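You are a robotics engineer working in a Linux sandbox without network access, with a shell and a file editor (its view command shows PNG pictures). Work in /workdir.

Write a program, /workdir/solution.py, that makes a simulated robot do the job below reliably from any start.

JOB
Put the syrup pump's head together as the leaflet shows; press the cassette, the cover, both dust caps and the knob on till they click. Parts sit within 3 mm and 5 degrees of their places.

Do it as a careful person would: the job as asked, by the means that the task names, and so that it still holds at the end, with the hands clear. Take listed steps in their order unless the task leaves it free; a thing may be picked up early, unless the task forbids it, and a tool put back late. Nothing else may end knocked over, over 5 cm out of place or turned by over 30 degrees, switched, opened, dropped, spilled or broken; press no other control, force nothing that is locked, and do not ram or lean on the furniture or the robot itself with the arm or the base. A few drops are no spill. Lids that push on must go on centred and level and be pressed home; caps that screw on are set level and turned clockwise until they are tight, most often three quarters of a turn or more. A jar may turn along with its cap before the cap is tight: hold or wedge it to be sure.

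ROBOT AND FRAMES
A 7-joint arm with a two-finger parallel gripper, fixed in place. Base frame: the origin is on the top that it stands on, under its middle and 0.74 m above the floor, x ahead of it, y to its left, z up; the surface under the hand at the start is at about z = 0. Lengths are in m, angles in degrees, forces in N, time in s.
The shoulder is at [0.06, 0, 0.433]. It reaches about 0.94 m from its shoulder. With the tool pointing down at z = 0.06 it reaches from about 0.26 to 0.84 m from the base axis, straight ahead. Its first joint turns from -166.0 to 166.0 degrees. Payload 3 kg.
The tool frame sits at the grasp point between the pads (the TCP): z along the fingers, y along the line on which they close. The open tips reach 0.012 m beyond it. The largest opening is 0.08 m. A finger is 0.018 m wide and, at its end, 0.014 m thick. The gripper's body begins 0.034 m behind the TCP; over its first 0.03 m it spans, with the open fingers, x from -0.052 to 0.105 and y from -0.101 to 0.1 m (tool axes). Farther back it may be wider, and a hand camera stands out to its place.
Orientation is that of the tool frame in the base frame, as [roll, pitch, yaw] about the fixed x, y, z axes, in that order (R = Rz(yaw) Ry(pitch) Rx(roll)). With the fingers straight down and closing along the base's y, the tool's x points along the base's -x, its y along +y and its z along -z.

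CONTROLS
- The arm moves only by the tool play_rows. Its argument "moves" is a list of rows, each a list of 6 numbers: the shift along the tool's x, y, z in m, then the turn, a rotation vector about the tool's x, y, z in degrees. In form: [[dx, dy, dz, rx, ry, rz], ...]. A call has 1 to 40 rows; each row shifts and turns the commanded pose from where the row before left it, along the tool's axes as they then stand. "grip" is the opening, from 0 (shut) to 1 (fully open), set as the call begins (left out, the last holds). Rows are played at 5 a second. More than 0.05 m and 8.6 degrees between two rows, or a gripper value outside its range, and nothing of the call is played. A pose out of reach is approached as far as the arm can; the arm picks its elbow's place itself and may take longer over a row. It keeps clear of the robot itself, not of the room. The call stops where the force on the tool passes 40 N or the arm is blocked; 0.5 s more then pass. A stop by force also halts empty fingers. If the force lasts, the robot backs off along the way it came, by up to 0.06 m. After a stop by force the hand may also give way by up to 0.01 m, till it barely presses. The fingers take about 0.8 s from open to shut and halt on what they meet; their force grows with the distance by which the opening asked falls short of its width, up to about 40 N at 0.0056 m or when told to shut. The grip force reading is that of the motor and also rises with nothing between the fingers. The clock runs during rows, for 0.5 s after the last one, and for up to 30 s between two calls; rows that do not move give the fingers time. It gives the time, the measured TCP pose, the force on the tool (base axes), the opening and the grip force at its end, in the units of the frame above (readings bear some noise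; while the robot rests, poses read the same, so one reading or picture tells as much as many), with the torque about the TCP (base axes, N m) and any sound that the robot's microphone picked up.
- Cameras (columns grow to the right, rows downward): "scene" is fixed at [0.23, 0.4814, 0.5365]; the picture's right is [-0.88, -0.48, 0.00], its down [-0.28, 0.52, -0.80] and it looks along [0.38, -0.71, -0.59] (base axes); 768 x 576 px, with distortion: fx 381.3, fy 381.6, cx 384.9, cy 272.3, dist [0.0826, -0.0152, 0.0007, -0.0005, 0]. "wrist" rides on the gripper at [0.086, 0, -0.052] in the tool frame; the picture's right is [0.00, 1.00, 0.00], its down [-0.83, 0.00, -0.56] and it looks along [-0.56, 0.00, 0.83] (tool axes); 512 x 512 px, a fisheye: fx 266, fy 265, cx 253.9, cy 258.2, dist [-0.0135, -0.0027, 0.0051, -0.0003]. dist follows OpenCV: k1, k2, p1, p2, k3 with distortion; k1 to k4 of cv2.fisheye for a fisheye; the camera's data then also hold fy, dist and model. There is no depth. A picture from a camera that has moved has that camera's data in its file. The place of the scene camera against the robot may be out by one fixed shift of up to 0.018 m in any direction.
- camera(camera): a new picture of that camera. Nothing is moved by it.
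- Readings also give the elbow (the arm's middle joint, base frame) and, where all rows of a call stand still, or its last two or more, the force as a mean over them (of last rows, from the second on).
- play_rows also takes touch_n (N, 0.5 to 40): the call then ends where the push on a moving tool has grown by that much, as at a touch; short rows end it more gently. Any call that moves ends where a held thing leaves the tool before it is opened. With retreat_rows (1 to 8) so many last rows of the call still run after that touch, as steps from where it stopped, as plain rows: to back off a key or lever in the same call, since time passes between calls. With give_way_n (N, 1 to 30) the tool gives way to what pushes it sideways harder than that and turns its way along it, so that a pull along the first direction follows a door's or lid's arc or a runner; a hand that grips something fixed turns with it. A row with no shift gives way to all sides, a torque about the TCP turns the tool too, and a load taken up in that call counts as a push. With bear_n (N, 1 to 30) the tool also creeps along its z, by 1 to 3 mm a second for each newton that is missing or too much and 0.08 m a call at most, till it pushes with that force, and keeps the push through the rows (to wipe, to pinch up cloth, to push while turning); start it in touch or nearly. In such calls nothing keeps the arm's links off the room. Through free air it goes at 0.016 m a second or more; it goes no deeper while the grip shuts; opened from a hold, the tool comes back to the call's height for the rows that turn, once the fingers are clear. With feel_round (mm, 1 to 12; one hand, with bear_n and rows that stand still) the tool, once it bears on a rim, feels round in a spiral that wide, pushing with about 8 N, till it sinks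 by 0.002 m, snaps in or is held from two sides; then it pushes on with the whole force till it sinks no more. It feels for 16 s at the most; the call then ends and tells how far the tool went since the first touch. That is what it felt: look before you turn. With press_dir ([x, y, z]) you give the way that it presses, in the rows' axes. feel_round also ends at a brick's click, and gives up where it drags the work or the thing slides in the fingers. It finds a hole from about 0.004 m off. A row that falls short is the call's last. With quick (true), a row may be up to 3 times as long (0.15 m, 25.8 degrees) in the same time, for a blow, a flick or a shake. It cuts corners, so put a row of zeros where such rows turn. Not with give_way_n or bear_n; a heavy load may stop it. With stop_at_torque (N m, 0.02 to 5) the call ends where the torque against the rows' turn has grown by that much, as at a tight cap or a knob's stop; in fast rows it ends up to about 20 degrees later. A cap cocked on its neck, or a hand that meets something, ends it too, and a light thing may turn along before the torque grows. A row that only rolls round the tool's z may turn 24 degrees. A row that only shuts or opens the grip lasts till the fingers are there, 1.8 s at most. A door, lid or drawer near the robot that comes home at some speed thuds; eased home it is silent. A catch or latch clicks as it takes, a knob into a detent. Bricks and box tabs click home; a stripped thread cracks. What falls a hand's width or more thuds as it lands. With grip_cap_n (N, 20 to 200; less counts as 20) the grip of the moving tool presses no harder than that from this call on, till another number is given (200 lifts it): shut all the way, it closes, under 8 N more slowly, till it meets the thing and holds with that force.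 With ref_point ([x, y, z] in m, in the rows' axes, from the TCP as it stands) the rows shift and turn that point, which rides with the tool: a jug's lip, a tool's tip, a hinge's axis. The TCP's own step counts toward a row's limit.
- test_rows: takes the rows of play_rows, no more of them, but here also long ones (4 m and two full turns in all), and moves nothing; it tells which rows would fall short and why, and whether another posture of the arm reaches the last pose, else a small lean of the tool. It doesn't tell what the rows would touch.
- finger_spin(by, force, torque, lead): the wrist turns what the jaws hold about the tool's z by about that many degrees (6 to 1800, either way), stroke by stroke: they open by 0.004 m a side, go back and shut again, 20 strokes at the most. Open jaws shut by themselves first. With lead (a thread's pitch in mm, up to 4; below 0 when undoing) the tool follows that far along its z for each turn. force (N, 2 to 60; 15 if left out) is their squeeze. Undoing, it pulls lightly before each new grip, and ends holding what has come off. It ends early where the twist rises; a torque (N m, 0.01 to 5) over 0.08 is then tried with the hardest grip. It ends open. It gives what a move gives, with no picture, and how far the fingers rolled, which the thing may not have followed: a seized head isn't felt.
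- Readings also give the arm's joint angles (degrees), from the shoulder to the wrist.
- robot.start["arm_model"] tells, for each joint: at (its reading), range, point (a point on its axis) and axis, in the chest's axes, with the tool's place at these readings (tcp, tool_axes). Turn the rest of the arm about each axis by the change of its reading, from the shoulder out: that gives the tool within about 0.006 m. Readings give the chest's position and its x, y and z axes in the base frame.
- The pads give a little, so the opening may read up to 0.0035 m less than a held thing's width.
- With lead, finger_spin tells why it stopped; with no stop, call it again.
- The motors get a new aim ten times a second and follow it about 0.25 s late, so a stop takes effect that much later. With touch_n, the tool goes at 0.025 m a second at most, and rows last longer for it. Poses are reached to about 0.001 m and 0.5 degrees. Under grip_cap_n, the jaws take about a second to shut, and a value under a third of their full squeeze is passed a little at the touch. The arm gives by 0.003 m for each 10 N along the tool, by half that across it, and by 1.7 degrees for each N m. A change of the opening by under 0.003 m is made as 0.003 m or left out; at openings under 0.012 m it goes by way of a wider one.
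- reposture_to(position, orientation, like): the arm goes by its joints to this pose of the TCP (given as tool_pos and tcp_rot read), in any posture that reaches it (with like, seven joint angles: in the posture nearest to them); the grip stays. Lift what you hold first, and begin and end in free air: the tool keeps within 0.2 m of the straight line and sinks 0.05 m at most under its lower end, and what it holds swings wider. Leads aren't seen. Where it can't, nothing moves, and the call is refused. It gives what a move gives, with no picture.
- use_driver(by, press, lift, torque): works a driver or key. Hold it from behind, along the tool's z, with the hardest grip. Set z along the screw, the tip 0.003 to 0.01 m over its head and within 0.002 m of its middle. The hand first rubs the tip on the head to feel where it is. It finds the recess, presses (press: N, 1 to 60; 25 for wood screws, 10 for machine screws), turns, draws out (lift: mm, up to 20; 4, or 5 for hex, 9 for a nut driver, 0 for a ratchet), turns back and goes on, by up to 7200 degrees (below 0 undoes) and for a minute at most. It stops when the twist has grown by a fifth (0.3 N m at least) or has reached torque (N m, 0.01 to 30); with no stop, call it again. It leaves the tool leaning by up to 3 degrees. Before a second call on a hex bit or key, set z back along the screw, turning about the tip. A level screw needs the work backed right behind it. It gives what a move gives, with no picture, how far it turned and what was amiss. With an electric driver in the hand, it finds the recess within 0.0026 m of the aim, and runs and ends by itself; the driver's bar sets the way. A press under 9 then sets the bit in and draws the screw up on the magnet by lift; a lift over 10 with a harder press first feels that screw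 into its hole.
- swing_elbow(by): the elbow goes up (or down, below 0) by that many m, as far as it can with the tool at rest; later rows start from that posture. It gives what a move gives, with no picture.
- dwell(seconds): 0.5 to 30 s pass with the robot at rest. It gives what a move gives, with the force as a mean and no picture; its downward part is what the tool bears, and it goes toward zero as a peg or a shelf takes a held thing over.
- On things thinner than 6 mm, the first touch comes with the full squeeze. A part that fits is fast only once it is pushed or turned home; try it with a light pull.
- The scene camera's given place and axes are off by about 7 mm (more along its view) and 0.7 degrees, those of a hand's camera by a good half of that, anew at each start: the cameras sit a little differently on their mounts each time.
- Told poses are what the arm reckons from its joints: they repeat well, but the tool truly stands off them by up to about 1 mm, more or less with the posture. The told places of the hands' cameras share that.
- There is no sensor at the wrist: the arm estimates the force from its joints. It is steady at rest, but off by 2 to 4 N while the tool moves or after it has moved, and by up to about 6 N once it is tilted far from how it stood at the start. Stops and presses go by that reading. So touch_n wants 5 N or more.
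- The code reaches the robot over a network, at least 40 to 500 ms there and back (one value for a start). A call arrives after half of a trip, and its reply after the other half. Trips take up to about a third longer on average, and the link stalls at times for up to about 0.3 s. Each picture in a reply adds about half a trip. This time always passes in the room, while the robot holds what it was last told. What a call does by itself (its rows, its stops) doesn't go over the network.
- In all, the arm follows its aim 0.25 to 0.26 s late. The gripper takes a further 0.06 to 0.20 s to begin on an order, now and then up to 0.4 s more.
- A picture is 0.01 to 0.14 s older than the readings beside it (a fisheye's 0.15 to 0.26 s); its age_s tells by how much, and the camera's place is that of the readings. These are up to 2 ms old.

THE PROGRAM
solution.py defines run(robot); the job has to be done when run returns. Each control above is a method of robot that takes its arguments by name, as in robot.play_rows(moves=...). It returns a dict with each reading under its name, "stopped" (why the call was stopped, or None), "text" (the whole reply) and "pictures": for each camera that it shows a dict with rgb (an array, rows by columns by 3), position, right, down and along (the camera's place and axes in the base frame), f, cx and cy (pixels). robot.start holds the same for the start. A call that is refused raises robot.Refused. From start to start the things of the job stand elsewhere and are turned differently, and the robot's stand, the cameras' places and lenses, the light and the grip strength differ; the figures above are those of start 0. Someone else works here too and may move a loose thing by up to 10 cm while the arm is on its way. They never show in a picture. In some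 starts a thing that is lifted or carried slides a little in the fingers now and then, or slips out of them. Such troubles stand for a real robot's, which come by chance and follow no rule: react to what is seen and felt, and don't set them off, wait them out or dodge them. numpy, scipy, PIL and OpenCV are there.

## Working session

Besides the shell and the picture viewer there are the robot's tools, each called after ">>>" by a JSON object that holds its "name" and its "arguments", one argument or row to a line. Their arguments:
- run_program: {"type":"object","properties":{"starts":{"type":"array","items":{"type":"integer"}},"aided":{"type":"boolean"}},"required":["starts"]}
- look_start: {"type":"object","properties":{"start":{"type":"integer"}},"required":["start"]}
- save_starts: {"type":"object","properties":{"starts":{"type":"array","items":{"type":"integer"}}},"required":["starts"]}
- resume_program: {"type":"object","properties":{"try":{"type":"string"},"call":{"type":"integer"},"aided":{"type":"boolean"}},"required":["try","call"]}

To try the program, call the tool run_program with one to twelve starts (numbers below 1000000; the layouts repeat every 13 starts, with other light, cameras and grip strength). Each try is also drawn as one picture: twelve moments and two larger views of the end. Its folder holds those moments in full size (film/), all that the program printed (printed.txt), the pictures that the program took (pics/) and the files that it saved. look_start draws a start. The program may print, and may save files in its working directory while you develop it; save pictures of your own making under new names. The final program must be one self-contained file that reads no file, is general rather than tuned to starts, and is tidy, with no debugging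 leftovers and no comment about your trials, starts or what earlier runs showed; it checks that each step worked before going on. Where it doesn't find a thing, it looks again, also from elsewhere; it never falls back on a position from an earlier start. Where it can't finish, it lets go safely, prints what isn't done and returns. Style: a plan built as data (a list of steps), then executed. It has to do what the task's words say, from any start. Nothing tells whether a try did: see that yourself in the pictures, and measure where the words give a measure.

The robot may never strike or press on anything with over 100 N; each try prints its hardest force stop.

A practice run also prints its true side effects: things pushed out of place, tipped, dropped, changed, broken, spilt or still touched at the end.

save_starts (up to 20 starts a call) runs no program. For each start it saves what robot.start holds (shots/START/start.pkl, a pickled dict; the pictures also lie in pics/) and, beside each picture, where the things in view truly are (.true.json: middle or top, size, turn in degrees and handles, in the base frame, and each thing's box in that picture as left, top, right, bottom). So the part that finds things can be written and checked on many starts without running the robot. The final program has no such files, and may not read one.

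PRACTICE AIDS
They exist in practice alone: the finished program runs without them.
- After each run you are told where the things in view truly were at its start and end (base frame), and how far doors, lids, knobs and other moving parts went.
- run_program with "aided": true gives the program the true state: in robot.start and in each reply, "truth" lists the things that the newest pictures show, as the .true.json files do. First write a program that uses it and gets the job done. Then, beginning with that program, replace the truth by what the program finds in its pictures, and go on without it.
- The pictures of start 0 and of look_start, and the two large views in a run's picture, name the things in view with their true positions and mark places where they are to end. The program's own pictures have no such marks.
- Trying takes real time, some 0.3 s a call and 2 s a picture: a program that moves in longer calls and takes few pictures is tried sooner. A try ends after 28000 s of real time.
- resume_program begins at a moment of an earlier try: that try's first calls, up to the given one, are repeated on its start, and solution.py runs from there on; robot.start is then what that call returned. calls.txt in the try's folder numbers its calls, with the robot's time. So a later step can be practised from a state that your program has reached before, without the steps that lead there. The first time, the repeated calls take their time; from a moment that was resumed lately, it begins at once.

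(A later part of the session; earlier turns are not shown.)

```bash
cd /workdir/dev; cat v_parts.py v_arm.py
```

```text
# ---------------------------------------------------------------- the pump's parts

MAT_HALF, MAT_TOP = np.array([330.0, 150.0]), 10.0
DRIVE_HALF, DRIVE_MIDDLE, DRIVE_TOP = np.array([100.0, 70.0]), np.array([23.0, -11.5, 0.0]), 72.3
SPINDLE = (92.0, -48.0)
PIN = 14.14
CORNERS = ((1, 1), (-1, 1), (-1, -1), (1, -1))
PORT_X, PORT_Y = 31.0, -51.0
CASE = Shape().box(-77, 123, -81.5, 58.5, MAT_TOP - DRIVE_TOP, -0.5)


def drive_shape():
    """Its frame lies on the top at the shaft, x toward the display and y toward the back."""
    shape = copy.deepcopy(CASE).rectangle(72.1, 112.2, 18.15, 40.05, 0).ring(0, 0, 0.2, 11.1)
    shape.oval(87.8, 29.3, 3.45, 5.7, 2.3).oval(103.65, 29.3, 3.45, 5.7, 2.3).oval(23.4, -69.9, 3.1, 3.2, 1.4)
    for angle in range(-45, 226, 30):
        shape.line((*SPINDLE, 0) + 15.7 * toward(angle), (*SPINDLE, 0) + 18.3 * toward(angle), 0.8)
    for x in (-36.2, -32.2, -25.8, 29.2, 34.2, 39):
        shape.line((x, -73, 0), (x, -67.5, 0), 1.5)
    shape.line((37, -67, 0), (42, -67, 0), 1.4).line((-30.3, -68.5, 0), (-27.1, -71.5, 0), 1.5)
    shape.cylinder(-55, 0, 3, 0, 44).cylinder(55, 0, 4, 0, 44).cylinder(*SPINDLE, 3, 0, 12)
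    return shape.box(-3.5, 3.5, -3.5, 3.5, 0, 30)


def rotor_shape():
    shape = Shape(shows=0.82).ring(0, 0, 4.3, 28, count=100).ring(0, 0, 0, 28, count=60)
    shape.rectangle(-3.7, 3.7, -3.7, 3.7, 34).flank(0, 0, 7.4, 14, 30)
    for sx, sy in CORNERS:
        shape.flank(sx * PIN, sy * PIN, 2.4, 16, 26).ring(sx * PIN, sy * PIN, 27, 2.45, count=20)
        shape.cylinder(sx * PIN, sy * PIN, 2.4, 4, 27).cylinder(sx * PIN, sy * PIN, 1.7, 27, 29)
    return shape.cylinder(0, 0, 7.4, 4, 33.8).cylinder(0, 0, 28, 0, 4.3).tint(BLUE, 0, 0, 4.3, 22, 8)


def roller_shape():
    shape = Shape(0.7).ring(0, 0, 18, 7.95).ring(0, 0, 18, 2.65).ring(0, 0, 1, 8).flank(0, 0, 7.9, 1, 17)
    return shape.cylinder(0, 0, 7.95, 1, 18).cylinder(0, 0, 7, 0, 1).tint(PLAIN, 0, 0, 18, 5.3)


def star_shape():
    """The arm at +x +y is the pointed one."""
    shape = Shape(0.8).ring(0, 0, 4, 8.3).ring(PIN, PIN, 4, 7.5, 50, 135)
    shape.line((19.4, 8.8, 4), (23.2, 13.6, 4)).line((23.2, 14.2, 4), (19.2, 19.8, 4))
    for k, (sx, sy) in enumerate(CORNERS):
        if k:
            shape.ring(sx * PIN, sy * PIN, 4, 7.5, 90 * k - 45, 90 * k + 135)
        shape.line((sx * 3.7, sy * 14.3, 4), (sx * 8.8, sy * 19.4, 4))
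        shape.line((sx * 14.3, sy * 3.7, 4), (sx * 19.4, sy * 8.8, 4))
        shape.ring(sx * PIN, sy * PIN, 4, 2.85).cylinder(sx * PIN, sy * PIN, 7.5, 0, 4)
    return shape.cylinder(0, 0, 14.5, 0, 4).tint(PLAIN, 0, 0, 4, 11.5, 8)


def cassette_shape():
    """Its frame lies under the middle between the ears; the red port is at -x."""
    shape = Shape(1.5).ring(0, 0, 38, 43.9, 0, 180).ring(0, 0, 38, 34, 0, 180)
    shape.line((-22, -60, 38), (22, -60, 38)).line((-30, -41, 38), (30, -41, 38))
    for side, bore, colour in ((-1, 3.05, RED), (1, 4.05, YELLOW)):
        shape.line((side * 43.9, -10, 38), (side * 43.9, -55, 38)).line((side * 34, 0, 38), (side * 34, -40, 38))
        shape.ring(side * 55, 0, 38, 8.7, -10 - 90 * side, 190 - 90 * side).ring(side * 55, 0, 38, bore, count=20)
        shape.ring(side * PORT_X, PORT_Y, 38.4, 8.95, count=48).tint(colour, side * PORT_X, PORT_Y, 38.4, 6.3, 6)
        shape.cylinder(side * PORT_X, PORT_Y, 3.5, 38, 50).cylinder(side * 55, 0, 8.7, 0, 38)
        shape.box(side * 39 - 4.9, side * 39 + 4.9, -60, 0, 0, 38)
    for angle in range(6, 180, 12):
        shape.cylinder(*39 * toward(angle)[:2], 4.9, 0, 38)
    return shape.box(-43.9, 43.9, -60, -41, 0, 38).tint(PLAIN, 0, -50.5, 38, 6, 2)


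def cover_shape():
    """Only its blue grip shows well."""
    shape = Shape(0.8, shows=0.88).ring(0, 0, 26, 10.1).ring(0, 0, 14, 10.7).flank(0, 0, 10.7, 15, 25)
    shape.cylinder(0, 0, 10.1, 25, 26).cylinder(0, 0, 10.7, 14, 25).cylinder(0, 0, 42, 0, 9.6)
    return shape.tint(BLUE, 0, 0, 26, 6.5).tint(BLUE, 0, 0, 17, 6.5)


def cap_shape(colour):
    shape = Shape(0.7).ring(0, 0, 16, 7.2).ring(0, 0, 0, 7.2).flank(0, 0, 7.2, 1, 15)
    return shape.cylinder(0, 0, 7.2, 0, 16).tint(colour, 0, 0, 16, 3.5).tint(colour, 0, 0, 5, 2)


def knob_shape():
    """Its sides mirror the room, so only its top face counts."""
    shape = Shape(0.7).ring(0, 0, 18.3, 10.55).tint(PLAIN, 0, 0, 18.3, 6)
    return shape.cylinder(0, 0, 10.55, 0, 18.3).cylinder(0, 0, 12, 0, 3)


def toppled_knob_shape():
    """On its side, with -x up, its ends mirror the mat and only part of its outline shows."""
    shape = Shape(0.7, shows=0.8).ring(0, 0, 18.3, 10.55).ring(0, 0, 0, 12).ring(0, 0, 2.8, 12).ring(0, 0, 0, 3.7)
    shape.flank(0, 0, 10.9, 4, 17).tint(PLAIN, -9, 0, 7, 2).tint(PLAIN, -9, 0, 14, 2)
    return shape.cylinder(0, 0, 10.55, 0, 18.3).cylinder(0, 0, 12, 0, 2.8)


def leaflet_room():
    """The room behind the mat, in the mat's frame, where the leaflet leans back on its stand."""
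    shape = Shape()
    for k in range(6):
        shape.box(-60, 560, 186 + 17 * k, 195 + 17 * k, 0, 45 * k + 35)
    return shape


@dataclass(frozen=True, eq=False)
class Hold:
    """A way to take a part: the TCP's place on it, its width there, and the headings of the hand's camera.

    The fingers come down wider apart than that by `spare`. A hold that isn't `firm` only serves to move the part.
    """
    point: tuple
    width: float
    headings: tuple = tuple(range(0, 360, 15))
    cost: float = 0.0
    spare: float = 10.0
    firm: bool = True


@dataclass(frozen=True, eq=False)
class Kind:
    """A sort of part. After a turn by `period` it looks much the same; a round one has 0.

    One that can topple has a shape for that; a `blind` one has a hole in its underside only.
    """
    name: str
    shape: Shape
    radius: float
    holds: tuple = ()
    period: float = 0.0
    keyed: bool = False
    stands_at: tuple = (0,)
    landmark: tuple = (0, 0, 0)
    toppled: Shape = None
    blind: bool = False

    @property
    def height(self):
        return self.shape.hull[:, 2].max()

    @property
    def grain(self):
        return max(1.1, self.radius / 22)

    def resting(self, tilt):
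        """Its pose on a level surface, at this tilt."""
        pose = frame(turn=(0, tilt, 0))
        return raised(pose, -self.shape.lowest(pose))


SQUARE = (0, 90, 180, 270)
DRIVE = Kind("drive", drive_shape(), 120, period=360, landmark=(55, -15, 0))
ROTOR = Kind("rotor", rotor_shape(), 28, (Hold((0, 0, 28), 14.8, SQUARE),), period=90)
ROLLER = Kind("roller", roller_shape(), 8, (Hold((0, 0, 16), 15.7),), toppled=roller_shape())
STAR = Kind("star plate", star_shape(), 27, (Hold((0, 0, 11.5), 36, SQUARE),), period=90, keyed=True, stands_at=(9, 0))
CASSETTE_HOLDS = (Hold((0, -50.5, 35), 19, (0, 180)),
                  *(Hold((x, -24, 38), 10, (90, 270), cost=3) for x in (-39, 39)),
                  *(Hold((x, 0, 32), 17.4, (0, 180), cost=6, firm=False) for x in (-61, 61)))
CASSETTE = Kind("cassette", cassette_shape(), 60, CASSETTE_HOLDS, period=360, keyed=True, landmark=(0, -25, 38))
COVER = Kind("cover", cover_shape(), 11, (Hold((0, 0, 26), 21.4),))
RED_CAP = Kind("red cap", cap_shape(RED), 7, (Hold((0, 0, 16), 14),), toppled=cap_shape(RED), blind=True)
YELLOW_CAP = Kind("yellow cap", cap_shape(YELLOW), 7, (Hold((0, 0, 16), 14),), toppled=cap_shape(YELLOW), blind=True)
KNOB = Kind("knob", knob_shape(), 12, (Hold((0, 0, 17), 22.5),), toppled=toppled_knob_shape(), blind=True)


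# ---------------------------------------------------------------- the plan

@dataclass(frozen=True, eq=False)
class Step:
    """One part goes onto `base`, at `seat` in that one's frame, sliding on by `depth`.

    `facing` is the heading, in the same frame, from which the hand's camera sees the seat best.
    `press` is where the fingertips then push till the part clicks.
    """
    title: str
    kind: Kind
    base: Kind
    seat: tuple
    depth: float
    facing: float
    press: Hold = None


PLAN = [
    Step("rotor onto the shaft", ROTOR, DRIVE, (0, 0, 1.5), 28, 180),
    Step("first roller onto its pin", ROLLER, ROTOR, (PIN, PIN, 5), 24, 45),
    Step("second roller onto its pin", ROLLER, ROTOR, (-PIN, PIN, 5), 24, 135),
    Step("third roller onto its pin", ROLLER, ROTOR, (-PIN, -PIN, 5), 24, 225),
    Step("fourth roller onto its pin", ROLLER, ROTOR, (PIN, -PIN, 5), 24, 315),
    Step("star plate over the pins", STAR, ROTOR, (0, 0, 23), 11, 180),
    Step("cassette onto the posts", CASSETTE, DRIVE, (0, 0, 0), 44, 180, Hold((0, 0, 38), 66, (90, 270))),
    Step("cover onto the cassette", COVER, CASSETTE, (0, 0, 31.7), 6.5, 270, Hold((0, 0, 26), 0)),
    Step("red cap onto the red port", RED_CAP, CASSETTE, (-PORT_X, PORT_Y, 38.4), 12, 225, Hold((0, 0, 17.2), 0)),
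    Step("yellow cap onto the yellow port", YELLOW_CAP, CASSETTE, (PORT_X, PORT_Y, 38.4), 12, 315, Hold((0, 0, 17.2), 0)),
    Step("knob onto the spindle", KNOB, DRIVE, (*SPINDLE, 0.3), 12, 0, Hold((0, 0, 18.3), 0)),
]


# ---------------------------------------------------------------- the arm

DOWN = frame(turn=(0, 180, 0))
STILL = [0.0] * 6
TIP = 12.1                      # how far the fingertips reach beyond the TCP
EYE = (80, 0, -50)              # about where the camera sits on the tool
FOLDED, STRETCHED = 222, 700    # the wrist's least and greatest distance from the shoulder
COLUMN, PORCH = 95, 330         # the hand's least distance from the first axis, and one at which it turns freely
LEANS = (-25, 45)               # how far the tool can lean with its tips on the mat
LEAST_BEND = 45                 # the least angle between the tool and the line from the shoulder to the wrist


def pointing_down(pos, heading, lean=0.0):
    """The tool at a place, with its camera toward the compass angle `heading` and tipped up by `lean`."""
    return flat(*pos, heading - 180) @ DOWN @ frame(turn=(0, lean, 0))


def heading_of(pose):
    """The compass angle toward which the tool's camera stands."""
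    return yaw_of(pose @ DOWN) + 180


@lru_cache(maxsize=64)
def hand_shape(opening):
    """Fingers, body and camera in the tool's frame."""
    shape = Shape()
    for side in (-1, 1):
        shape.box(-9.2, 9.2, *sorted([side * opening / 2, side * (opening / 2 + 14)]), -7, TIP - 1)
        shape.box(-10.5, 10.5, *sorted([side * (opening / 2 + 2), side * (opening / 2 + 26)]), -40, -7)
    return shape.box(-35, 35, -105, 105, -200, -35).box(-54, -35, -23, 23, -200, -43)


CAMERA_BODY = Shape().box(35, 70, -10, 10, -200, -62).box(68, 98, -17, 17, -100, -36).box(98, 109, -17, 17, -100, -47)


class Chain:
    """The arm's joints, as the robot's own model gives them."""

    def __init__(self, start):
        model, chest = start["arm_model"], np.array(start["chest position"])
        self.at, self.axes = np.array(model["at"]), np.array(model["axis"])
        self.low, self.high = (np.array(model["range"]) + (1, -1)).T
        self.points = 1000 * (chest + model["point"])
        self.tool = frame(1000 * (chest + model["tcp"]))
        self.tool[:3, :3] = np.transpose(model["tool_axes"])

    def tool_at(self, joints):
        move = np.eye(4)
        for point, axis, change in zip(self.points, self.axes, joints - self.at):
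            move = move @ frame(point, axis * change) @ frame(-point)
        return move @ self.tool

    def joints_for(self, pose, near):
        """The joint angles for a pose that twist the elbow and the wrist much as `near` does; None if out of reach."""
        def miss(joints):
            tool = self.tool_at(joints)
            return np.r_[tool[:3, 3] - pose[:3, 3], turn_of(tool @ inv(pose)), 0.02 * (joints - near)[[2, 4]]]

        best = least_squares(miss, np.clip(near, self.low + 1, self.high - 1), bounds=(self.low, self.high),
                             method="dogbox", max_nfev=60)
        return best.x if norm(best.fun[:6]) < 0.5 else None


def twist_of(joints):
    """How far the elbow and the wrist are turned out of the arm's own plane."""
    return np.abs(joints[[2, 4]]).max()


def at_ease(pose, joints):
    """Whether the tool is upright and the joints so far from their ends that rows will keep the arm in its plane."""
    roomy = joints[3] < 163 and joints[5] > 5 and -185 < joints[6] < 95
    return roomy and tilt_of(pose @ DOWN) < 3 and twist_of(joints) < 25


class Arm:
    """Moves and pictures in the base frame. It keeps the commanded pose, `aim`, which the rows start from."""

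    def __init__(self, robot):
        self.robot, self.chain = robot, Chain(robot.start)
        self.shoulder, self.roll_range = self.chain.points[0], (self.chain.low[6], self.chain.high[6])
        self.mount_error, self.told_offset, self.clicked = np.eye(4), np.zeros(3), False
        self.note(robot.start)

    def note(self, reply, aim=None):
        self.pose = frame(1000 * np.array(reply["tool_pos"]))
        self.pose[:3, :3] = Rotation.from_euler("xyz", reply["tcp_rot"], degrees=True).as_matrix()
        self.opening, self.force = 1000 * reply["opening"], np.array(reply["force"], float)
        self.joints = np.array(reply["joint angles"], float)
        self.stopped = reply["stopped"] or ("the arm can't get there" if "out of reach" in reply["text"] else None)
        self.aim = self.pose if aim is None or self.stopped else aim
        self.listen(reply)

    def listen(self, reply):
        self.clicked |= bool(re.search("heard.*(snap|click)", reply["text"]))
        return reply

    def play(self, rows, **options):
        """Plays rows, in as many calls as it takes; says whether they ran to their end."""
        for first in range(0, len(rows), 40):
            batch, aim = rows[first:first + 40], self.aim
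            for row in batch:
                aim = aim @ frame(1000 * np.array(row[:3]), row[3:])
            self.note(self.robot.play_rows(moves=batch, **options), aim)
            if self.stopped:
                return False
        return True

    def rows_through(self, poses, pace, spin_pace):
        rows, at = [], self.aim
        for pose in poses:
            shift, spin = pose[:3, 3] - at[:3, 3], turn_of(inv(at) @ pose)
            count = int(np.ceil(max(norm(shift) / pace, norm(spin) / spin_pace, 0.01)))
            for _ in range(count):
                move = frame(at[:3, :3].T @ shift / count, spin / count)
                rows.append([float(v) for v in (*move[:3, 3] / 1000, *spin / count)])
                at = at @ move
        return rows

    def go(self, *poses, pace=25.0, rest=2, **options):
        """Goes straight from pose to pose, by `pace` mm a row at the most; a pose given twice is a pause."""
        return self.play(self.rows_through(poses, pace, 8) + [STILL] * rest, **options)

    def reaches(self, *poses):
        """Whether the robot finds that it can go through these poses."""
        return "would fall short" not in self.robot.test_rows(moves=self.rows_through(poses, 400, 60))

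    def allowing(self, goal):
        """Where to aim for a goal nearby, given how far the arm now stands off its aim."""
        return shifted(goal, self.aim[:3, 3] - self.pose[:3, 3])

    def settle(self, goal):
        """Comes down to the goal again and again, aiming off by the last error, till the joints stop close to it."""
        aim = self.allowing(goal)
        for _ in range(5):
            self.go(raised(aim, 6), aim, pace=6)
            error, twist = self.pose[:3, 3] - goal[:3, 3], turn_of(self.pose @ inv(goal))
            if self.stopped or norm(error) > 4:
                raise Setback(self.stopped or "something is in the way above the seat")
            if norm(error[:2]) < 0.3 and norm(twist) < 0.4:
                return
            aim = turned(shifted(aim, -0.7 * error), -0.6 * twist)

    def bear_down(self, unloaded, most, done):
        """Pushes straight down, harder and harder, till `done()` or that many newtons; then takes the load off."""
        for _ in range(25):
            load = self.force - unloaded
            if done() or load[2] > most:
                break
            sideways = np.clip(load[:2] / 10, -0.6, 0.6)
            if not self.go(shifted(self.aim, (*sideways, -1.5))):
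                break
        self.go(shifted(self.aim, self.pose[:3, 3] - self.aim[:3, 3]))
        return done()

    def posture(self, pose):
        """The least twisted joint angles for a pose; None if there are no good ones."""
        joints = self.chain.joints_for(pose, np.array([self.outward(pose), 25, 0, 140, 0, 15, self.roll(pose)]))
        good = joints is not None and max(twist_of(joints), abs(joints[0] - self.outward(pose))) < 72
        return joints if good else None

    def swing(self, pose, joints):
        """Goes to the pose by the joints; says whether the robot agreed to."""
        angles = Rotation.from_matrix(pose[:3, :3]).as_euler("xyz", degrees=True)
        try:
            self.note(self.robot.reposture_to(position=(pose[:3, 3] / 1000).tolist(), orientation=angles.tolist(),
                                              like=joints.tolist()))
        except self.robot.Refused:
            print('  refused', pz(pose @ DOWN), joints)  #D
            return False
        print('  swung', joints.round(), 'OTHER' * bool(np.abs(joints - self.joints).max() > 15))  #D
        return True

    def grip(self, width):
        if abs(width - self.opening) > 1:
            self.play([STILL] * 5, grip=float(np.clip(width / 80, 0, 1)))

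    def view(self, camera="wrist"):
        view = View(self.listen(self.robot.camera(camera=camera))["pictures"][camera])
        if camera == "wrist":
            view.tool, view.occluders = self.pose, [(hand_shape(self.opening), self.pose)]
            view.pose = shifted(view.told, -self.told_offset) @ self.mount_error
        return view

    def outward(self, pose):
        """The compass angle from the shoulder to the pose."""
        return np.degrees(np.arctan2(*(pose[:2, 3] - self.shoulder[:2])[::-1]))

    def strain(self, pose):
        """How far the pose is too near for the elbow and the wrist (below 0), or too far for the arm's length."""
        back, out = -pose[:3, 2], toward(self.outward(pose))
        out = out - back * (out @ back)
        wrist = pose[:3, 3] + 207 * back - 88 * out / norm(out) - self.shoulder
        bend = np.degrees(np.arccos(-back @ wrist / norm(wrist)))
        return min(0, norm(wrist) - FOLDED, bend - LEAST_BEND) + max(0, norm(wrist) - STRETCHED)

    def column_gap(self, pose):
        """How far the hand is from the robot's first axis."""
        points = np.vstack([hand_shape(0).hull, CAMERA_BODY.hull])
        points = apply(pose, points[points[:, 2] > -60]) - self.shoulder
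        return np.linalg.norm(points[:, :2], axis=1).min()

    def side_lean(self, pose):
        """How far the tool leans out of the arm's plane."""
        return abs(np.degrees(np.arcsin(pose[:3, 2] @ toward(self.outward(pose) + 90))))

    def eased(self, pose):
        """The pose, leaning as far as the arm needs to get there."""
        axis = toward(self.outward(pose) - 90 * np.sign(self.strain(pose)))
        for _ in range(45):
            if not self.strain(pose):
                break
            pose = turned(pose, axis)
        return pose

    def roll(self, pose):
        """The last joint's angle at this pose, with the arm in its plane."""
        middle = np.mean(self.roll_range)
        return middle + wrap(self.outward(pose) + 180 - heading_of(pose) - middle)

    def can_face(self, pose):
        return self.roll_range[0] + 8 < self.roll(pose) < self.roll_range[1] - 8
```

```bash
cd /workdir/dev; cat v_bench.py v_hand.py
```

```text
# ---------------------------------------------------------------- what lies where

TILE = 30.0
SURE = 1.5      # a sighting of this quality needs no second look


@dataclass(eq=False)
class Part:
    kind: Kind
    pose: np.ndarray
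    quality: float = 1.0

    @property
    def middle(self):
        return self.pose @ frame(self.kind.height / 2 * UP)

    @property
    def shape(self):
        return self.kind.toppled if self.tumbled else self.kind.shape

    @property
    def rest(self):
        """Of the tilts at which its kind can rest, the nearest."""
        return 90 * round(tilt_of(self.pose) / 90) if self.kind.toppled else 0

    @property
    def tumbled(self):
        return self.rest > 0

    @property
    def lying(self):
        return self.rest == 90

    @property
    def upright(self):
        return tilt_of(self.pose) < 2

    @property
    def course(self):
        """The compass angle of its axis."""
        return np.degrees(np.arctan2(self.pose[1, 2], self.pose[0, 2]))

    def gripped(self, tool):
        """Its pose once the fingers have shut on it: one that lies is turned square to them."""
        turn = wrap(heading_of(tool) - self.course, 90) * self.lying
        return turned(self.middle, turn * UP) @ inv(self.middle) @ self.pose

    def overlaps(self, other):
        return apart(self.middle, other.middle) < 0.8 * (min(self.kind.radius, 35) + min(other.kind.radius, 35))


def covered(part, tiles):
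    return any(norm(tile[:2] - part.middle[:2, 3]) < 0.75 * TILE for tile in tiles)


def biggest_patch(mask, points):
    """The points of the mask's largest connected patch, and the middle, sizes and yaw of a rectangle round them."""
    count, labels, stats, _ = cv2.connectedComponentsWithStats(mask.astype(np.uint8))
    if count < 2:
        return None
    patch = points[labels == 1 + stats[1:, cv2.CC_STAT_AREA].argmax()]
    middle, sizes, yaw = cv2.minAreaRect(patch[:, :2].astype(np.float32))
    return np.array(middle), np.array(sorted(sizes, reverse=True)), yaw + 90 * (sizes[0] < sizes[1])


def ground_grid(centre, half, step):
    points = square_of_shifts(half, step) + (*centre, MAT_TOP)
    return points.reshape(round(len(points) ** 0.5), -1, 3)


def find_mat(view, least):
    """The green mat's pose, if the view shows at least that share of its length and width."""
    points = ground_grid((300, 0), 900, 4)
    green = (view.colour_at(points) == GREEN).astype(np.uint8)
    patch = biggest_patch(cv2.morphologyEx(green, cv2.MORPH_OPEN, np.ones((3, 3))), points)
    if patch and np.all(patch[1] > 2 * least * MAT_HALF) and np.all(patch[1] < 2.5 * MAT_HALF):
        return flat(*patch[0], MAT_TOP, patch[2])
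    return None


def find_case(view, mat):
    """The middle and the long axis of the drive's top: it is the largest thing on the mat."""
    points = ground_grid(mat[:2, 3], 400, 4)
    on_mat = np.all(np.abs(apply(inv(mat), points)[..., :2]) < MAT_HALF - 8, axis=2)
    solid = on_mat & view.sees(points.reshape(-1, 3)).reshape(on_mat.shape) & (view.colour_at(points) != GREEN)
    solid = cv2.morphologyEx(solid.astype(np.uint8), cv2.MORPH_CLOSE, np.ones((3, 3)))
    patch = biggest_patch(cv2.morphologyEx(solid, cv2.MORPH_OPEN, np.ones((13, 13))), points)
    if patch is None:
        return None
    middle = mix(view.eye[:2], patch[0], (view.eye[2] - DRIVE_TOP) / (view.eye[2] - MAT_TOP))
    outline = Shape().rectangle(*np.outer(DRIVE_HALF, (-1, 1)).ravel(), -1)
    hits = [search(view, outline, flat(*middle, DRIVE_TOP, patch[2] + quarter), disc_of_shifts(60, 2.5), 2.5,
                   range(-8, 9, 2)) for quarter in (0, 90)]
    print('  case', [(round(s, 2), pz(p)) for s, p in hits])  #D
    score, case = max(hits, key=lambda hit: hit[0])
    return case if score > 0.2 else None


def read_drive(view, guesses, others=()):
    """The drive's pose by its print, near one of the guesses, and how well the picture agrees with it."""
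    poses = [fit([view], DRIVE.shape, home_in(view, DRIVE.shape, raised(guess, rise), 20, 3, 2, others),
                 (5, 5, 5, 0.7, 0.7, 3), others) for guess in guesses for rise in (0, -4, 4, -8, 8)]
    return max(((pose, agreement(view, DRIVE.shape, pose, others)) for pose in poses), key=lambda hit: hit[1])


def right_way_up(view, part):
    """The part's pose, turned end over end if need be: a dark hole in the end that shows marks the underside."""
    both = (part.pose, part.middle @ frame(turn=(0, 180, 0)) @ inv(part.middle) @ part.pose)
    if not part.kind.blind:
        return max(both, key=lambda pose: apply(pose, (0, 0, 1e4)) @ (0.1, 0, 1))
    shown, hidden = sorted(both, key=lambda pose: apply(inv(pose), view.eye)[2])
    rings = np.array([[radius * toward(angle) for angle in range(0, 360, 15)] for radius in (1, 2.5, 6)])
    *hole, rim = view.sample(view.project(apply(shown, rings)), view.image).sum(2)
    part.dark = np.percentile(hole, 25) / np.percentile(rim, 30)  #D
    print('  mouth', round(part.dark, 2), apply(inv(shown), view.eye))  #D
    return shown if np.percentile(hole, 25) < 0.87 * np.percentile(rim, 30) else hidden


class Bench:
    """The mat, the drive, the parts that are on it (by step, in their base's frame) and the loose ones.

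    `views` are the pictures since a part was last taken, and `duds` the sightings that a closer look didn't bear out.
    The kinds in `fallen` may lie any way up.
    """

    def __init__(self):
        self.mat = self.drive = None
        self.built, self.loose, self.views, self.duds, self.fallen = {}, [], [], [], set()
        self.leaflet = leaflet_room()

    def pose_of(self, kind):
        if kind is DRIVE:
            return self.drive
        return next(self.pose_of(step.base) @ seat for step, seat in self.built.items() if step.kind is kind)

    def set_pose(self, kind, pose):
        if kind is DRIVE:
            self.drive = pose
        for step in self.built:
            if step.kind is kind:
                self.built[step] = inv(self.pose_of(step.base)) @ pose

    def seat(self, step):
        return self.pose_of(step.base) @ frame(step.seat)

    def assembly(self):
        return [(DRIVE.shape, self.drive)] + [(step.kind.shape, self.pose_of(step.base) @ seat)
                                              for step, seat in self.built.items()]

    def model_of(self, kind):
        """A built part's shape together with the round parts on it, and the rest of the assembly."""
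        riders = [step for step in self.built if step.base is kind and not step.kind.period]
        merged = [kind.shape] + [step.kind.shape for step in riders]
        return (kind.shape.carrying([(step.kind.shape, step.seat) for step in riders]),
                [thing for thing in self.assembly() if thing[0] not in merged])

    def things(self, but=None):
        return self.assembly() + [(part.kind.shape, part.pose) for part in self.loose if part is not but]

    def obstacles(self, but=None):
        """Points on all that the hand has to keep clear of."""
        if self.drive is None:
            return np.zeros((0, 3))
        points = np.vstack([apply(pose, shape.hull) for shape, pose in [(self.leaflet, self.mat), *self.things(but)]])
        return points[points[:, 2] > MAT_TOP + 2]

    def screens(self, point, eye):
        """Whether the drive's case stands between the point and the eye."""
        return self.drive is not None and CASE.hides(apply(inv(self.drive), [point]), apply(inv(self.drive), eye))[0]

    def support(self, point):
        """The height of the surface under a point."""
        if np.all(np.abs(apply(inv(self.drive), point) - DRIVE_MIDDLE)[:2] < DRIVE_HALF):
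            return DRIVE_TOP
        return MAT_TOP if np.all(np.abs(apply(inv(self.mat), point))[:2] < MAT_HALF) else 0.0

    def free_spots(self, radius):
        """Places on the mat for a part, those first that leave the hand most room."""
        spots = square_of_shifts(MAT_HALF[0], 20)
        spots = apply(self.mat, spots[np.all(np.abs(spots[:, :2]) < MAT_HALF - radius - 25, axis=1)])
        points = self.obstacles()
        room = np.linalg.norm(spots[:, None, :2] - points[:, :2], axis=2) - radius - np.minimum(points[:, 2], 75)
        ease = np.minimum(room.min(1), 35) - np.abs(np.linalg.norm(spots[:, :2], axis=1) - 560) / 8
        return spots[np.argsort(-ease)]

    def spot(self, view, kind, tiles, tilt):
        """What looks like a loose part of this kind, at this tilt, on these tiles."""
        shape, period = kind.toppled if tilt else kind.shape, 360 if tilt == 90 else kind.period
        step = np.degrees(2 * kind.grain / kind.radius) if period else 0
        sectors = np.array_split(np.arange(0, period, step) if period else [0], 8 if tilt == 90 else 1)
        others, shifts, found = self.assembly(), square_of_shifts(TILE / 2, kind.grain), []
        guesses = [flat(*tile[:2], self.support(tile) + height, yaw_of(self.drive)) @ kind.resting(tilt)
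                   for tile, height in product(tiles, kind.stands_at)]
        hits = [search(view, shape, guess, shifts, kind.grain, yaws, tinted=True)
                for guess, yaws in product(guesses, sectors)]
        hits += [search(view, shape, part.pose, square_of_shifts(3, kind.grain), kind.grain)
                 for part in self.known(kind) if covered(part, tiles) and part.rest == tilt]
        for score, guess in sorted(hits, key=lambda hit: -hit[0])[:10 + 4 * len(sectors)]:
            if score < 0.28:
                break
            pose = home_in(view, shape, guess, 1.5 * kind.grain, step / 2, 0.3, others)
            pose = self.right_way_round([view], kind, pose, others)
            quality = likeness(view, shape, pose, others)
            if quality > 0.65:
                found.append(Part(kind, pose, quality + score - self.doubt(Part(kind, pose))))
                found[-1].dbg = (score, quality)  #D
        return [part for part in found if part.quality > 0.9]

    def doubt(self, part):
        alike = [dud for dud in self.duds if dud.kind is part.kind and abs(dud.middle[2, 3] - part.middle[2, 3]) < 3]
        return 0.25 * sum(map(part.overlaps, alike))

    def spot_askew(self, kind):
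        """Looks for a fallen part that leans or lies on something, wherever two views agree on its colour.

        For a grey one it only looks round the place where it last seemed to be.
        """
        colour, views, others = kind.shape.tints[0], self.views, self.things()
        if kind not in self.fallen or self.known(kind) or len(views) < 2:
            return
        points = apply(self.mat, np.mgrid[-380:380:3, -200:200:3, 0:140:3].reshape(3, -1).T)
        if colour == PLAIN:
            duds = [dud.middle[:3, 3] for dud in self.duds if dud.kind is kind]
            points = points[np.linalg.norm(points - duds[-1], axis=1) < 15] if duds else points[:0]
        points = points[sum(view.colour_at(points) == colour for view in views) > 1]
        shown = np.array([(view.colour_at(points) == colour) & view.sees(points, others) for view in views])
        votes, found = shown.sum(0), []
        while votes.max(initial=0) > 1 and len(found) < 8:
            peak = votes.argmax()
            near = np.linalg.norm(points - points[peak], axis=1) < kind.radius + 15
            best = sorted(compress(views, shown[:, peak]), key=lambda view: norm(view.eye - points[peak]))[:3]
            patch = points[near & (votes >= 0.7 * votes[peak])]
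            score, guess = breed(best, kind.shape, patch, 180 if kind.toppled else 70)
            pose = fit(best, kind.shape, guess, (3, 3, 3, 5, 5, 5), others)
            pose = self.right_way_round(best, kind, pose, others)
            quality = np.mean([likeness(view, kind.shape, pose, others) for view in best])
            print('  askew', points[peak].round(), votes[peak], len(patch), round(score, 2), round(quality, 2), pz(pose))  #D
            plausible = quality > 0.6 and kind.shape.lowest(pose) > -5
            found.append(Part(kind, pose, plausible * (quality + score - 0.4 - self.doubt(Part(kind, pose)))))
            votes[near] = 0
        self.loose += [part for part in sorted(found, key=lambda part: -part.quality)[:1] if part.quality > 0.9]

    def right_way_round(self, views, kind, pose, others):
        """Of the turns at which a part looks much the same, the one that the pictures favour, or else the drive's."""
        def merit(option):
            shown = np.mean([agreement(view, kind.shape, option, others) for view in views]) if kind.keyed else 0
            return shown + 0.012 * (abs(wrap(yaw_of(option) - yaw_of(self.drive))) < 45)

        return max((pose @ flat(yaw=yaw) for yaw in np.arange(0, 360, kind.period or 360)), key=merit)

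    def update(self, view, kinds, around, radius, astray=False):
        """Puts what the view shows on the mat round a point in place of what was known there.

        With `astray` it also looks on the drive and beside the mat.
        """
        self.views = [older for older in self.views if norm(older.eye - view.eye) > 25] + [view]
        tiles = disc_of_shifts(radius, TILE) + (*around[:2], 0)
        tiles[:, 2] = [self.support(tile) + 10 for tile in tiles]
        beyond = (np.abs(apply(inv(self.mat), tiles)[:, :2]) - MAT_HALF).max(1)
        wanted = beyond < 130 if astray else (beyond < 0) & (tiles[:, 2] < DRIVE_TOP)
        tiles = tiles[wanted & view.sees(tiles, self.assembly()[:1])]
        rests = [(kind, tilt) for kind, tilt in product(set(kinds), (0, 90, 180))
                 if not tilt or kind.toppled and kind in self.fallen]
        seen, found = [part for kind, tilt in rests for part in self.spot(view, kind, tiles, tilt)], []
        for part in sorted(seen, key=lambda part: -part.quality):
            top = raised(part.middle, part.kind.height / 2)[None, :3, 3]
            if not any(map(part.overlaps, found)) and view.sees(top, [(p.kind.shape, p.pose) for p in found])[0]:
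                found.append(part)
        for part in self.loose:
            rim = part.middle[:3, 3] + disc_of_shifts(part.kind.radius, part.kind.radius)
            if not (covered(part, tiles) and view.sees(rim, self.assembly()).all() or any(map(part.overlaps, found))):
                found.append(part)
        self.loose = []
        for part in sorted(found, key=lambda part: -part.quality):
            if part.quality > SURE or len(self.known(part.kind)) < kinds.count(part.kind):
                self.loose.append(part)

    def forget(self, part):
        """Drops a sighting that has proved wrong, and gives the setback for it."""
        self.loose = [other for other in self.loose if other is not part]
        self.duds.append(part)
        self.spot_askew(part.kind)
        return Setback(f"the {part.kind.name} is not where it was")

    def remove(self, part):
        self.loose.remove(part)
        self.views = []

    def known(self, kind):
        return [part for part in self.loose if part.kind is kind]


# ---------------------------------------------------------------- moving and looking among the things

def level_lean(held):
    """The tool's lean at which a part is upright, given its pose in the tool."""
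    return np.degrees(np.arctan2(held[0, 2], -held[2, 2]))


def resting(held):
    """The tool's lean at which to set a part down, and the tilt at which it then comes to rest: upright if may be."""
    if abs(held[1, 2]) > 0.7:
        return 0.0, 90
    for tilt in (0, 90, -90, 180):
        lean = wrap(level_lean(held) + tilt)
        if LEANS[0] - 23 < lean < LEANS[1] + 23:
            return np.clip(lean, *LEANS), abs(tilt)


class Hand:
    """The arm among the things on the bench, with the part that it holds and that part's pose in the tool."""

    def __init__(self, robot):
        self.arm, self.bench = Arm(robot), Bench()
        self.part = self.held = self.taken = self.hold = None

    def lost(self):
        return self.part is not None and self.arm.opening < 0.6 * self.hold.width

    def load(self, pose):
        return [(self.part.kind.shape, pose @ self.held)] if self.part else []

    def level(self):
        """The tool's lean at which the held part is level."""
        return level_lean(self.held) if self.part else 0.0

    def clear_at(self, pose, points, margin):
        """Whether the hand and its load keep that far off the points and the mat."""
        points = points[np.linalg.norm(points[:, :2] - pose[:2, 3], axis=1) < 240]
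        solids = [(hand_shape(self.arm.opening), pose), (CAMERA_BODY, pose), *self.load(pose)]
        return not any(shape.lowest(at) < MAT_TOP + margin or shape.strikes(at, points, margin) for shape, at in solids)

    def above(self, pose, points):
        """The lowest pose over this one at which the hand and its load are well clear."""
        while not self.clear_at(self.arm.eased(pose), points, 10):
            pose = raised(pose, 5)
        return pose

    def route(self, start, end, points):
        """Upright poses from over the start to over the end, above all that lies between and no higher than need be."""
        arm = self.arm
        turn = arm.roll(start) - arm.roll(end) + arm.outward(end) - arm.outward(start)
        path = [pointing_down(mix(start[:3, 3], end[:3, 3], t), heading_of(start) + t * turn)
                for t in np.linspace(0, 1, int(max(apart(start, end) / 22, abs(turn) / 7.5)) + 2)]
        heights = np.array([self.above(pose, points)[2, 3] for pose in path])
        rows_between = np.abs(np.arange(len(path))[:, None] - np.arange(len(path)))
        heights = (heights - 20 * np.maximum(rows_between - 1, 0)).max(1)
        return [arm.eased(raised(pose, height - pose[2, 3])) for pose, height in zip(path, heights)]

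    def stations(self, pose, near, points):
        """Yields poses with their joint angles over this one, and over a place at which the hand turns freely."""
        arm = self.arm
        for out in {0, max(0, PORCH - apart(pose, frame(arm.shoulder)))}:
            lowest = self.above(shifted(pose, out * toward(arm.outward(pose))), points)
            for station in (arm.eased(raised(lowest, lift)) for lift in (0, 40, 90, 170)):
                joints = arm.chain.joints_for(station, near)
                if joints is not None and arm.column_gap(station) > min(COLUMN + 30, arm.column_gap(pose) - 3):
                    yield station, joints

    def sweep(self, start, end, points):
        """The stations on the way by the joints from one to another, with more put in where the hand would sag or
        stray; none if it doesn't stay clear."""
        arm, chain = self.arm, self.arm.chain
        angles = mix(start[1], end[1], 0.5)
        sag = (mix(start[0], end[0], 0.5) - chain.tool_at(angles))[:3, 3]
        if (sag[2] > 20 or norm(sag) > 120) and norm(end[1] - start[1]) > 20:
            middle = raised(chain.tool_at(angles), sag[2])
            angles = chain.joints_for(middle, angles)
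            first = angles is not None and self.sweep(start, (middle, angles), points)
            second = first and self.sweep((middle, angles), end, points)
            return first + second if second else []
        gap = min(COLUMN + 30, arm.column_gap(start[0]), arm.column_gap(end[0])) - 3
        count = np.abs((end[1] - start[1]) / (1.2, 1.2, 1.5, 1.5, 3, 3, 5)).max()
        poses = (chain.tool_at(mix(start[1], end[1], t)) for t in np.linspace(0, 1, int(count) + 2)[1:])
        return [end] if all(arm.column_gap(at) > gap and self.clear_at(at, points, 5) for at in poses) else []

    def swings(self, goal, joints, points):
        """The shortest way by the joints to over the goal, as a list of stations; empty if there is none."""
        arm = self.arm
        ends = list(self.stations(goal, joints, points))
        nodes = [(arm.pose, arm.joints), *ends, *self.stations(arm.pose, arm.joints, points)]
        queue, ways = [(0, 0, 0, 0)], {0: []}
        while queue and ends:
            _, length, before, k = heappop(queue)
            leg = [] if k in ways else self.sweep(nodes[before], nodes[k], points)
            if leg and k == 1:
                return ways[before] + leg
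            if leg or not length:
                ways[k] = ways[before] + leg
                for after, (_, angles) in enumerate(nodes):
                    longer = length + 5 + norm((angles - nodes[k][1])[:6])
                    heappush(queue, (longer + norm((angles - joints)[:6]), longer, k, after))
        return []

    def check_load(self):
        if self.lost():
            raise Setback(f"the {self.part.kind.name} slipped out of the fingers")

    def check_move(self, goal):
        self.check_load()
        if self.arm.stopped or norm(self.arm.pose[:3, 3] - goal[:3, 3]) > 15:
            raise Setback(self.arm.stopped or "the arm didn't get there")

    def get_to(self, goal):
        """Goes to the goal, by rows where the arm is at ease and else by its joints; says whether there was a way."""
        arm, points = self.arm, self.bench.obstacles()
        joints = arm.posture(goal)
        if joints is None or arm.column_gap(goal) < COLUMN:
            print('  no posture', pz(goal @ DOWN))  #D
            return False
        path = self.route(arm.aim, goal, points) if at_ease(goal, joints) and at_ease(arm.aim, arm.joints) else []
        if path and arm.reaches(*path[::1 + len(path) // 25], path[-1], goal):
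            arm.go(path[0], *path, path[-1], goal, pace=30)
        else:
            if not self.clear_at(arm.pose, points, 10):
                arm.go(arm.eased(self.above(arm.aim, points)), pace=10)
                self.check_load()
            way = self.swings(goal, joints, points)
            print('  way', len(way), 'to', pz(goal @ DOWN))  #D
            if not way:
                return False
            for station, angles in way:
                if not arm.swing(station, angles):
                    return False
                self.check_move(station)
            if norm(way[-1][0] - goal) > 0.01:
                arm.go(goal, pace=10)
        self.check_move(goal)
        arm.aim = arm.pose
        return True

    def travel(self, *goals):
        """Goes to the first of the goals that the arm can get to."""
        if not any(map(self.get_to, goals)):
            raise Setback("the arm can't get there")

    def view(self):
        view = self.arm.view()
        view.occluders += self.load(view.tool)
        return view

    def look_over(self, point, height, heading, past=70):
        """A picture from above the point, with the camera toward that heading if the arm can do so with ease."""
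        arm, points, options = self.arm, self.bench.obstacles(), []
        for swing, ahead, lift in product(SQUARE, (past, past - 50, past - 100), (0, 50)):
            place = point + (height + lift) * UP - ahead * toward(heading + swing)
            wish = pointing_down(place, heading + swing, self.level())
            pose = arm.eased(self.above(wish, points))
            if arm.can_face(pose):
                cost = tilt_of(pose @ inv(wish)) + 15 * (swing > 0) + (pose[2, 3] - point[2] - height) / 10 - ahead / 3
                options.append((cost + 100 * self.bench.screens(point, apply(pose, EYE)), pose))
        self.travel(*(pose for _, pose in sorted(options, key=lambda option: option[0])))
        return self.view()

    def overviews(self):
        """Yields pictures from high above: where the mat seems to be, and then all round."""
        arm = self.arm
        rough = self.bench.mat if self.bench.mat is not None else find_mat(arm.view("scene"), 0.6)
        guesses = [flat(*480 * toward(angle), angle) for angle in (0, -40, 40, -80, 80)]
        for guess, side in product(([rough] if rough is not None else []) + guesses, (-90, 90)):
            pose = arm.eased(pointing_down((*guess[:2, 3], 330), yaw_of(guess) + side))
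            arm.go(arm.eased(raised(arm.aim, max(0, 330 - arm.aim[2, 3]))), rest=0)
            if arm.can_face(pose) and self.get_to(pose):
                yield self.view()

    def find_drive(self):
        """Finds the mat and the drive's case from afar, and from close by which way round it stands."""
        bench = self.bench
        for view in self.overviews():
            mat = find_mat(view, 0.85)
            case = None if mat is None else find_case(view, mat)
            if case is None:
                continue
            close = self.look_over(case[:3, 3], 110, heading_of(self.arm.aim))
            drive, quality = read_drive(close, [case @ flat(yaw=yaw) @ frame(-DRIVE_MIDDLE) for yaw in (0, 180)])
            print('  drive', pz(drive), quality)  #D
            if quality > 0.45:
                bench.drive = flat(*drive[:2, 3], DRIVE_TOP, yaw_of(drive))
                bench.mat = mat @ flat(yaw=180 * (abs(wrap(yaw_of(mat) - yaw_of(drive))) > 90))
                return
        raise Setback("the drive is nowhere to be seen")

    def calibrate(self):
        """Works out how the camera really sits on the hand, from the drive's print as it shows from all sides."""
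        arm, drive, views, pairs = self.arm, self.bench.drive, [], []
        poses = [drive @ flat(45, -15, 0, swing) @ pointing_down(place, 0)
                 for swing in SQUARE for place in ((-75, -55, 90), (-30, 55, 110))]
        for pose in sorted(filter(arm.can_face, poses), key=arm.roll):
            self.travel(arm.eased(pose))
            view = self.view()
            seen, quality = read_drive(view, [drive])
            print('  cal', pz(seen), quality)  #D
            if quality > 0.5:
                views.append(view)
                pairs.append(match(view, DRIVE.shape, seen, (), 2))
        if len(views) < 3:
            raise Setback("the drive's print doesn't show clearly")
        terms = np.vstack([np.hstack([view.tool[:3, :3], np.eye(3)[:, :2]]) for view in views])
        reach = np.concatenate([view.told[:3, 3] - view.tool[:3, 3] for view in views])
        arm.told_offset = np.r_[np.linalg.lstsq(terms, reach, rcond=None)[0][3:], 0]

        def residuals(x):
            mount, place = frame(x[:3], x[3:6]), drive @ flat(x[6], x[7], 0, x[8])
            return np.concatenate([misfit(view, shifted(view.told, -arm.told_offset) @ mount, place, paired)
                                   for view, paired in zip(views, pairs)])

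        x, clear = np.zeros(9), np.concatenate([paired[3] for paired in pairs])
        for scale in (30, 5, 1.5, 0.8):
            x = solve(residuals, clear, x, np.array([8, 8, 8, 1, 1, 1, 30, 30, 10.0]), scale)
        print('  cal', x, arm.told_offset, np.median(np.abs(residuals(x))))  #D
        if np.median(np.abs(residuals(x))) > 0.6:
            raise Setback("the pictures of the drive don't agree")
        arm.mount_error, self.bench.drive = frame(x[:3], x[3:6]), drive @ flat(x[6], x[7], 0, x[8])
```

```bash
cd /workdir/dev; cat build.py debug.py show.sh brief.sh; python3 build.py x_drop.py; wc ../solution.py
```

```text
"""build.py [final] [extra.py]: writes /workdir/solution.py"""
import sys
src=''.join(open(f'/workdir/dev/{n}.py').read() for n in open('/workdir/dev/order.txt').read().split())
if 'final' in sys.argv:
    src=''.join(l for l in src.splitlines(True) if not l.rstrip().endswith('#D'))
else:
    src+=open('/workdir/dev/debug.py').read()
    for a in sys.argv[1:]: src+='\n\n'+open('/workdir/dev/'+a).read()
compile(src,'solution','exec')
open('/workdir/solution.py','w').write(src); print(len(src.splitlines()),'lines')


import pickle, time
import builtins
_log = open('log.txt', 'w')
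def print(*a, **k):
    builtins.print(*a, **k, file=_log); _log.flush()
    if a and isinstance(a[0], str) and not a[0].startswith((' ', '==')): builtins.print(str(a[0])[:150])
_n = [0]; _tag = ['prep']
def tag(t): _tag[0] = ''.join(t.split()[:2]); print('==', t)
np.set_printoptions(precision=2, suppress=True, linewidth=190)
def pz(P): return f"({P[0,3]:.2f} {P[1,3]:.2f} {P[2,3]:.2f} yaw {yaw_of(P):.2f} tilt {tilt_of(P):.2f})"
_view = Arm.view
def _dview(self, camera='wrist'):
    r = self.robot.camera(camera=camera)
    class R:
        def camera(s, camera): return r
    rob = self.robot; self.robot = R()
    try: v = _view(self, camera)
    finally: self.robot = rob
    job = _job[0]
    state = dict(drive=job.bench.drive, mat=job.bench.mat, built={PLAN.index(s): p for s, p in job.bench.built.items()},
                 loose=[(p.kind.name, p.pose, p.quality) for p in job.bench.loose], held=job.held, part=job.part and job.part.kind.name)
    pickle.dump(dict(pic=r['pictures'][camera], reply={k: x for k, x in self.reply.items() if k not in ('pictures', 'truth', 'arm_model')},
                     truth=r.get('truth'), corr=self.mount_error, off=self.told_offset, state=state), open(f'v{_n[0]:03d}_{_tag[0]}.pkl', 'wb'))
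    near = [t for t in r.get('truth') or [] if job.part and norm(np.array(t['centre']) * 1000 - self.pose[:3, 3]) < 60 and 'drive' not in t['name']]
    print(f'   view {_n[0]}', *[f"[{t['name']} in tool {apply(inv(self.pose), np.array(t['centre']) * 1000).round(1)} tilt {t.get('tilt')}]" for t in near if job.part.kind.name in t['name'] or job.part.kind.name.split()[0] in t['name']][:1])
    _n[0] += 1
    return v
Arm.view = _dview
_note = Arm.note
def _dnote(self, reply, aim=None):
    self.reply = reply
    _note(self, reply, aim)
    known = ('clock', 'tool_pos', 'tcp_rot', 'force', 'ft_torque', 'opening', 'gripper_force', 'joint angles', 'elbow', 'joints allow', 'chest ', 'truth', 'mean force', 'stops so far')
    extra = [l for l in reply['text'].splitlines() if not l.startswith(known)]
    e = (self.pose[:3, 3] - aim[:3, 3]) if aim is not None else np.zeros(3)
    r = turn_of(self.pose @ inv(aim)) if aim is not None else np.zeros(3)
    print(f"   . t{reply['clock']} p{self.pose[:3,3]} e{e.round(1)} r{r.round(1)} F{self.force} o{self.opening:.1f} J{np.round(self.joints).astype(int).tolist()}", *extra)
Arm.note = _dnote
_job = [None]
_init = Hand.__init__
def _dinit(self, robot): _job[0] = self; _init(self, robot)
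Hand.__init__ = _dinit
#!/bin/bash
# show.sh run : condensed log
f=/workdir/runs/$1/log.txt; [ -f $f ] || f=/workdir/runs/$1/printed.txt
grep -v '^   \. \|^   view\|^  loose\|^  cal (\|^  case' $f | cut -c1-${2:-170}
#!/bin/bash
# brief.sh run : steps, grasps, setbacks only
grep -v '^  cal\|^  case\|swung.*\] $\|^   \. \|^  way [1-9]\|^   view\|^  loose\|^  base\|^  gap\|^  part\|kept$\|^  seated\|pressed True\|^  drive' /workdir/runs/$1/log.txt | sed 's/\.00//g; s/  grasp (.* yaw/ g/; s/ onto.*//' | cut -c1-${2:-110} | awk '/^==/{printf "\n%s:", $0; next} {printf " %s;", $0}'; echo
1917 lines
 1917 11589 94550 ../solution.py
```

>>> {"name": "run_program", "arguments": {
  "starts": [125],
  "aided": true
}}

```text
start 125: the program ran to its end; ended at 1123 s after 602 calls; force stops 0; side effects: none; picture: runs/035_start125/film.png
truly, at the start (base frame, m): pump drive middle [0.469, -0.069, 0.063], turned 179.0 degrees; pump rotor middle [0.644, -0.072, 0.027], turned 179.0 degrees; pump roller middle [0.742, 0.035, 0.019], turned 89.0 degrees; pump roller middle [0.687, 0.037, 0.019], turned 89.0 degrees; pump roller middle [0.632, 0.038, 0.019], turned 89.0 degrees; pump roller middle [0.577, 0.039, 0.019], turned 89.0 degrees; star plate middle [0.739, -0.075, 0.021], turned 179.0 degrees; tube cassette middle [0.264, -0.066, 0.035], turned 179.0 degrees; clear pump cover middle [0.207, 0.072, 0.023], turned 89.0 degrees; red dust cap middle [0.297, 0.07, 0.019], turned 89.0 degrees; yellow dust cap middle [0.352, 0.069, 0.019], turned 89.0 degrees; speed knob middle [0.432, 0.067, 0.019], turned 89.0 degrees; green parts board middle [0.471, -0.009, 0.01], turned 179.0 degrees
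truly, at the end (base frame, m): pump drive middle [0.47, -0.069, 0.063], turned 179.0 degrees; pump rotor middle [0.492, -0.081, 0.091], turned 179.0 degrees; pump roller middle [0.478, -0.067, 0.088], turned 101.0 degrees; pump roller middle [0.506, -0.068, 0.088], turned 121.0 degrees; pump roller middle [0.506, -0.096, 0.088], turned 42.0 degrees; pump roller middle [0.477, -0.095, 0.088], turned 39.0 degrees; star plate middle [0.492, -0.081, 0.099], turned -2.0 degrees; tube cassette middle [0.491, -0.073, 0.097], turned 179.0 degrees; clear pump cover middle [0.491, -0.081, 0.117], turned 169.0 degrees; red dust cap middle [0.523, -0.031, 0.119], turned 14.0 degrees; yellow dust cap middle [0.461, -0.03, 0.119], turned 147.0 degrees; speed knob middle [0.4, -0.031, 0.081], turned 119.0 degrees; green parts board middle [0.471, -0.009, 0.01], turned 179.0 degrees; dosing pump leaflet middle [0.135, -0.298, 0.133], turned -175.0 degrees
third roller onto its pin: the roller slipped out of the fingers
DROP star plate f 0.59 at
star plate over the pins: the star plate slipped out of the fingers
DROP cassette f 0.52 at
cassette onto the posts: the cassette slipped out of the fingers
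DROP cover f 0.32 at
cover onto the cassette: the cover slipped out of the fingers
cover onto the cassette: the cover is not where it was
DROP red cap f 0.70 at
red cap onto the red port: the red cap slipped out of the fingers
red cap onto the red port: the red cap is not where it was
DROP yellow cap f 0.15 at
yellow cap onto the yellow port: the yellow cap slipped out of the fingers
DROP knob f 0.44 at
knob onto the spindle: the knob slipped out of the fingers
knob onto the spindle: the knob is not on its seat
```

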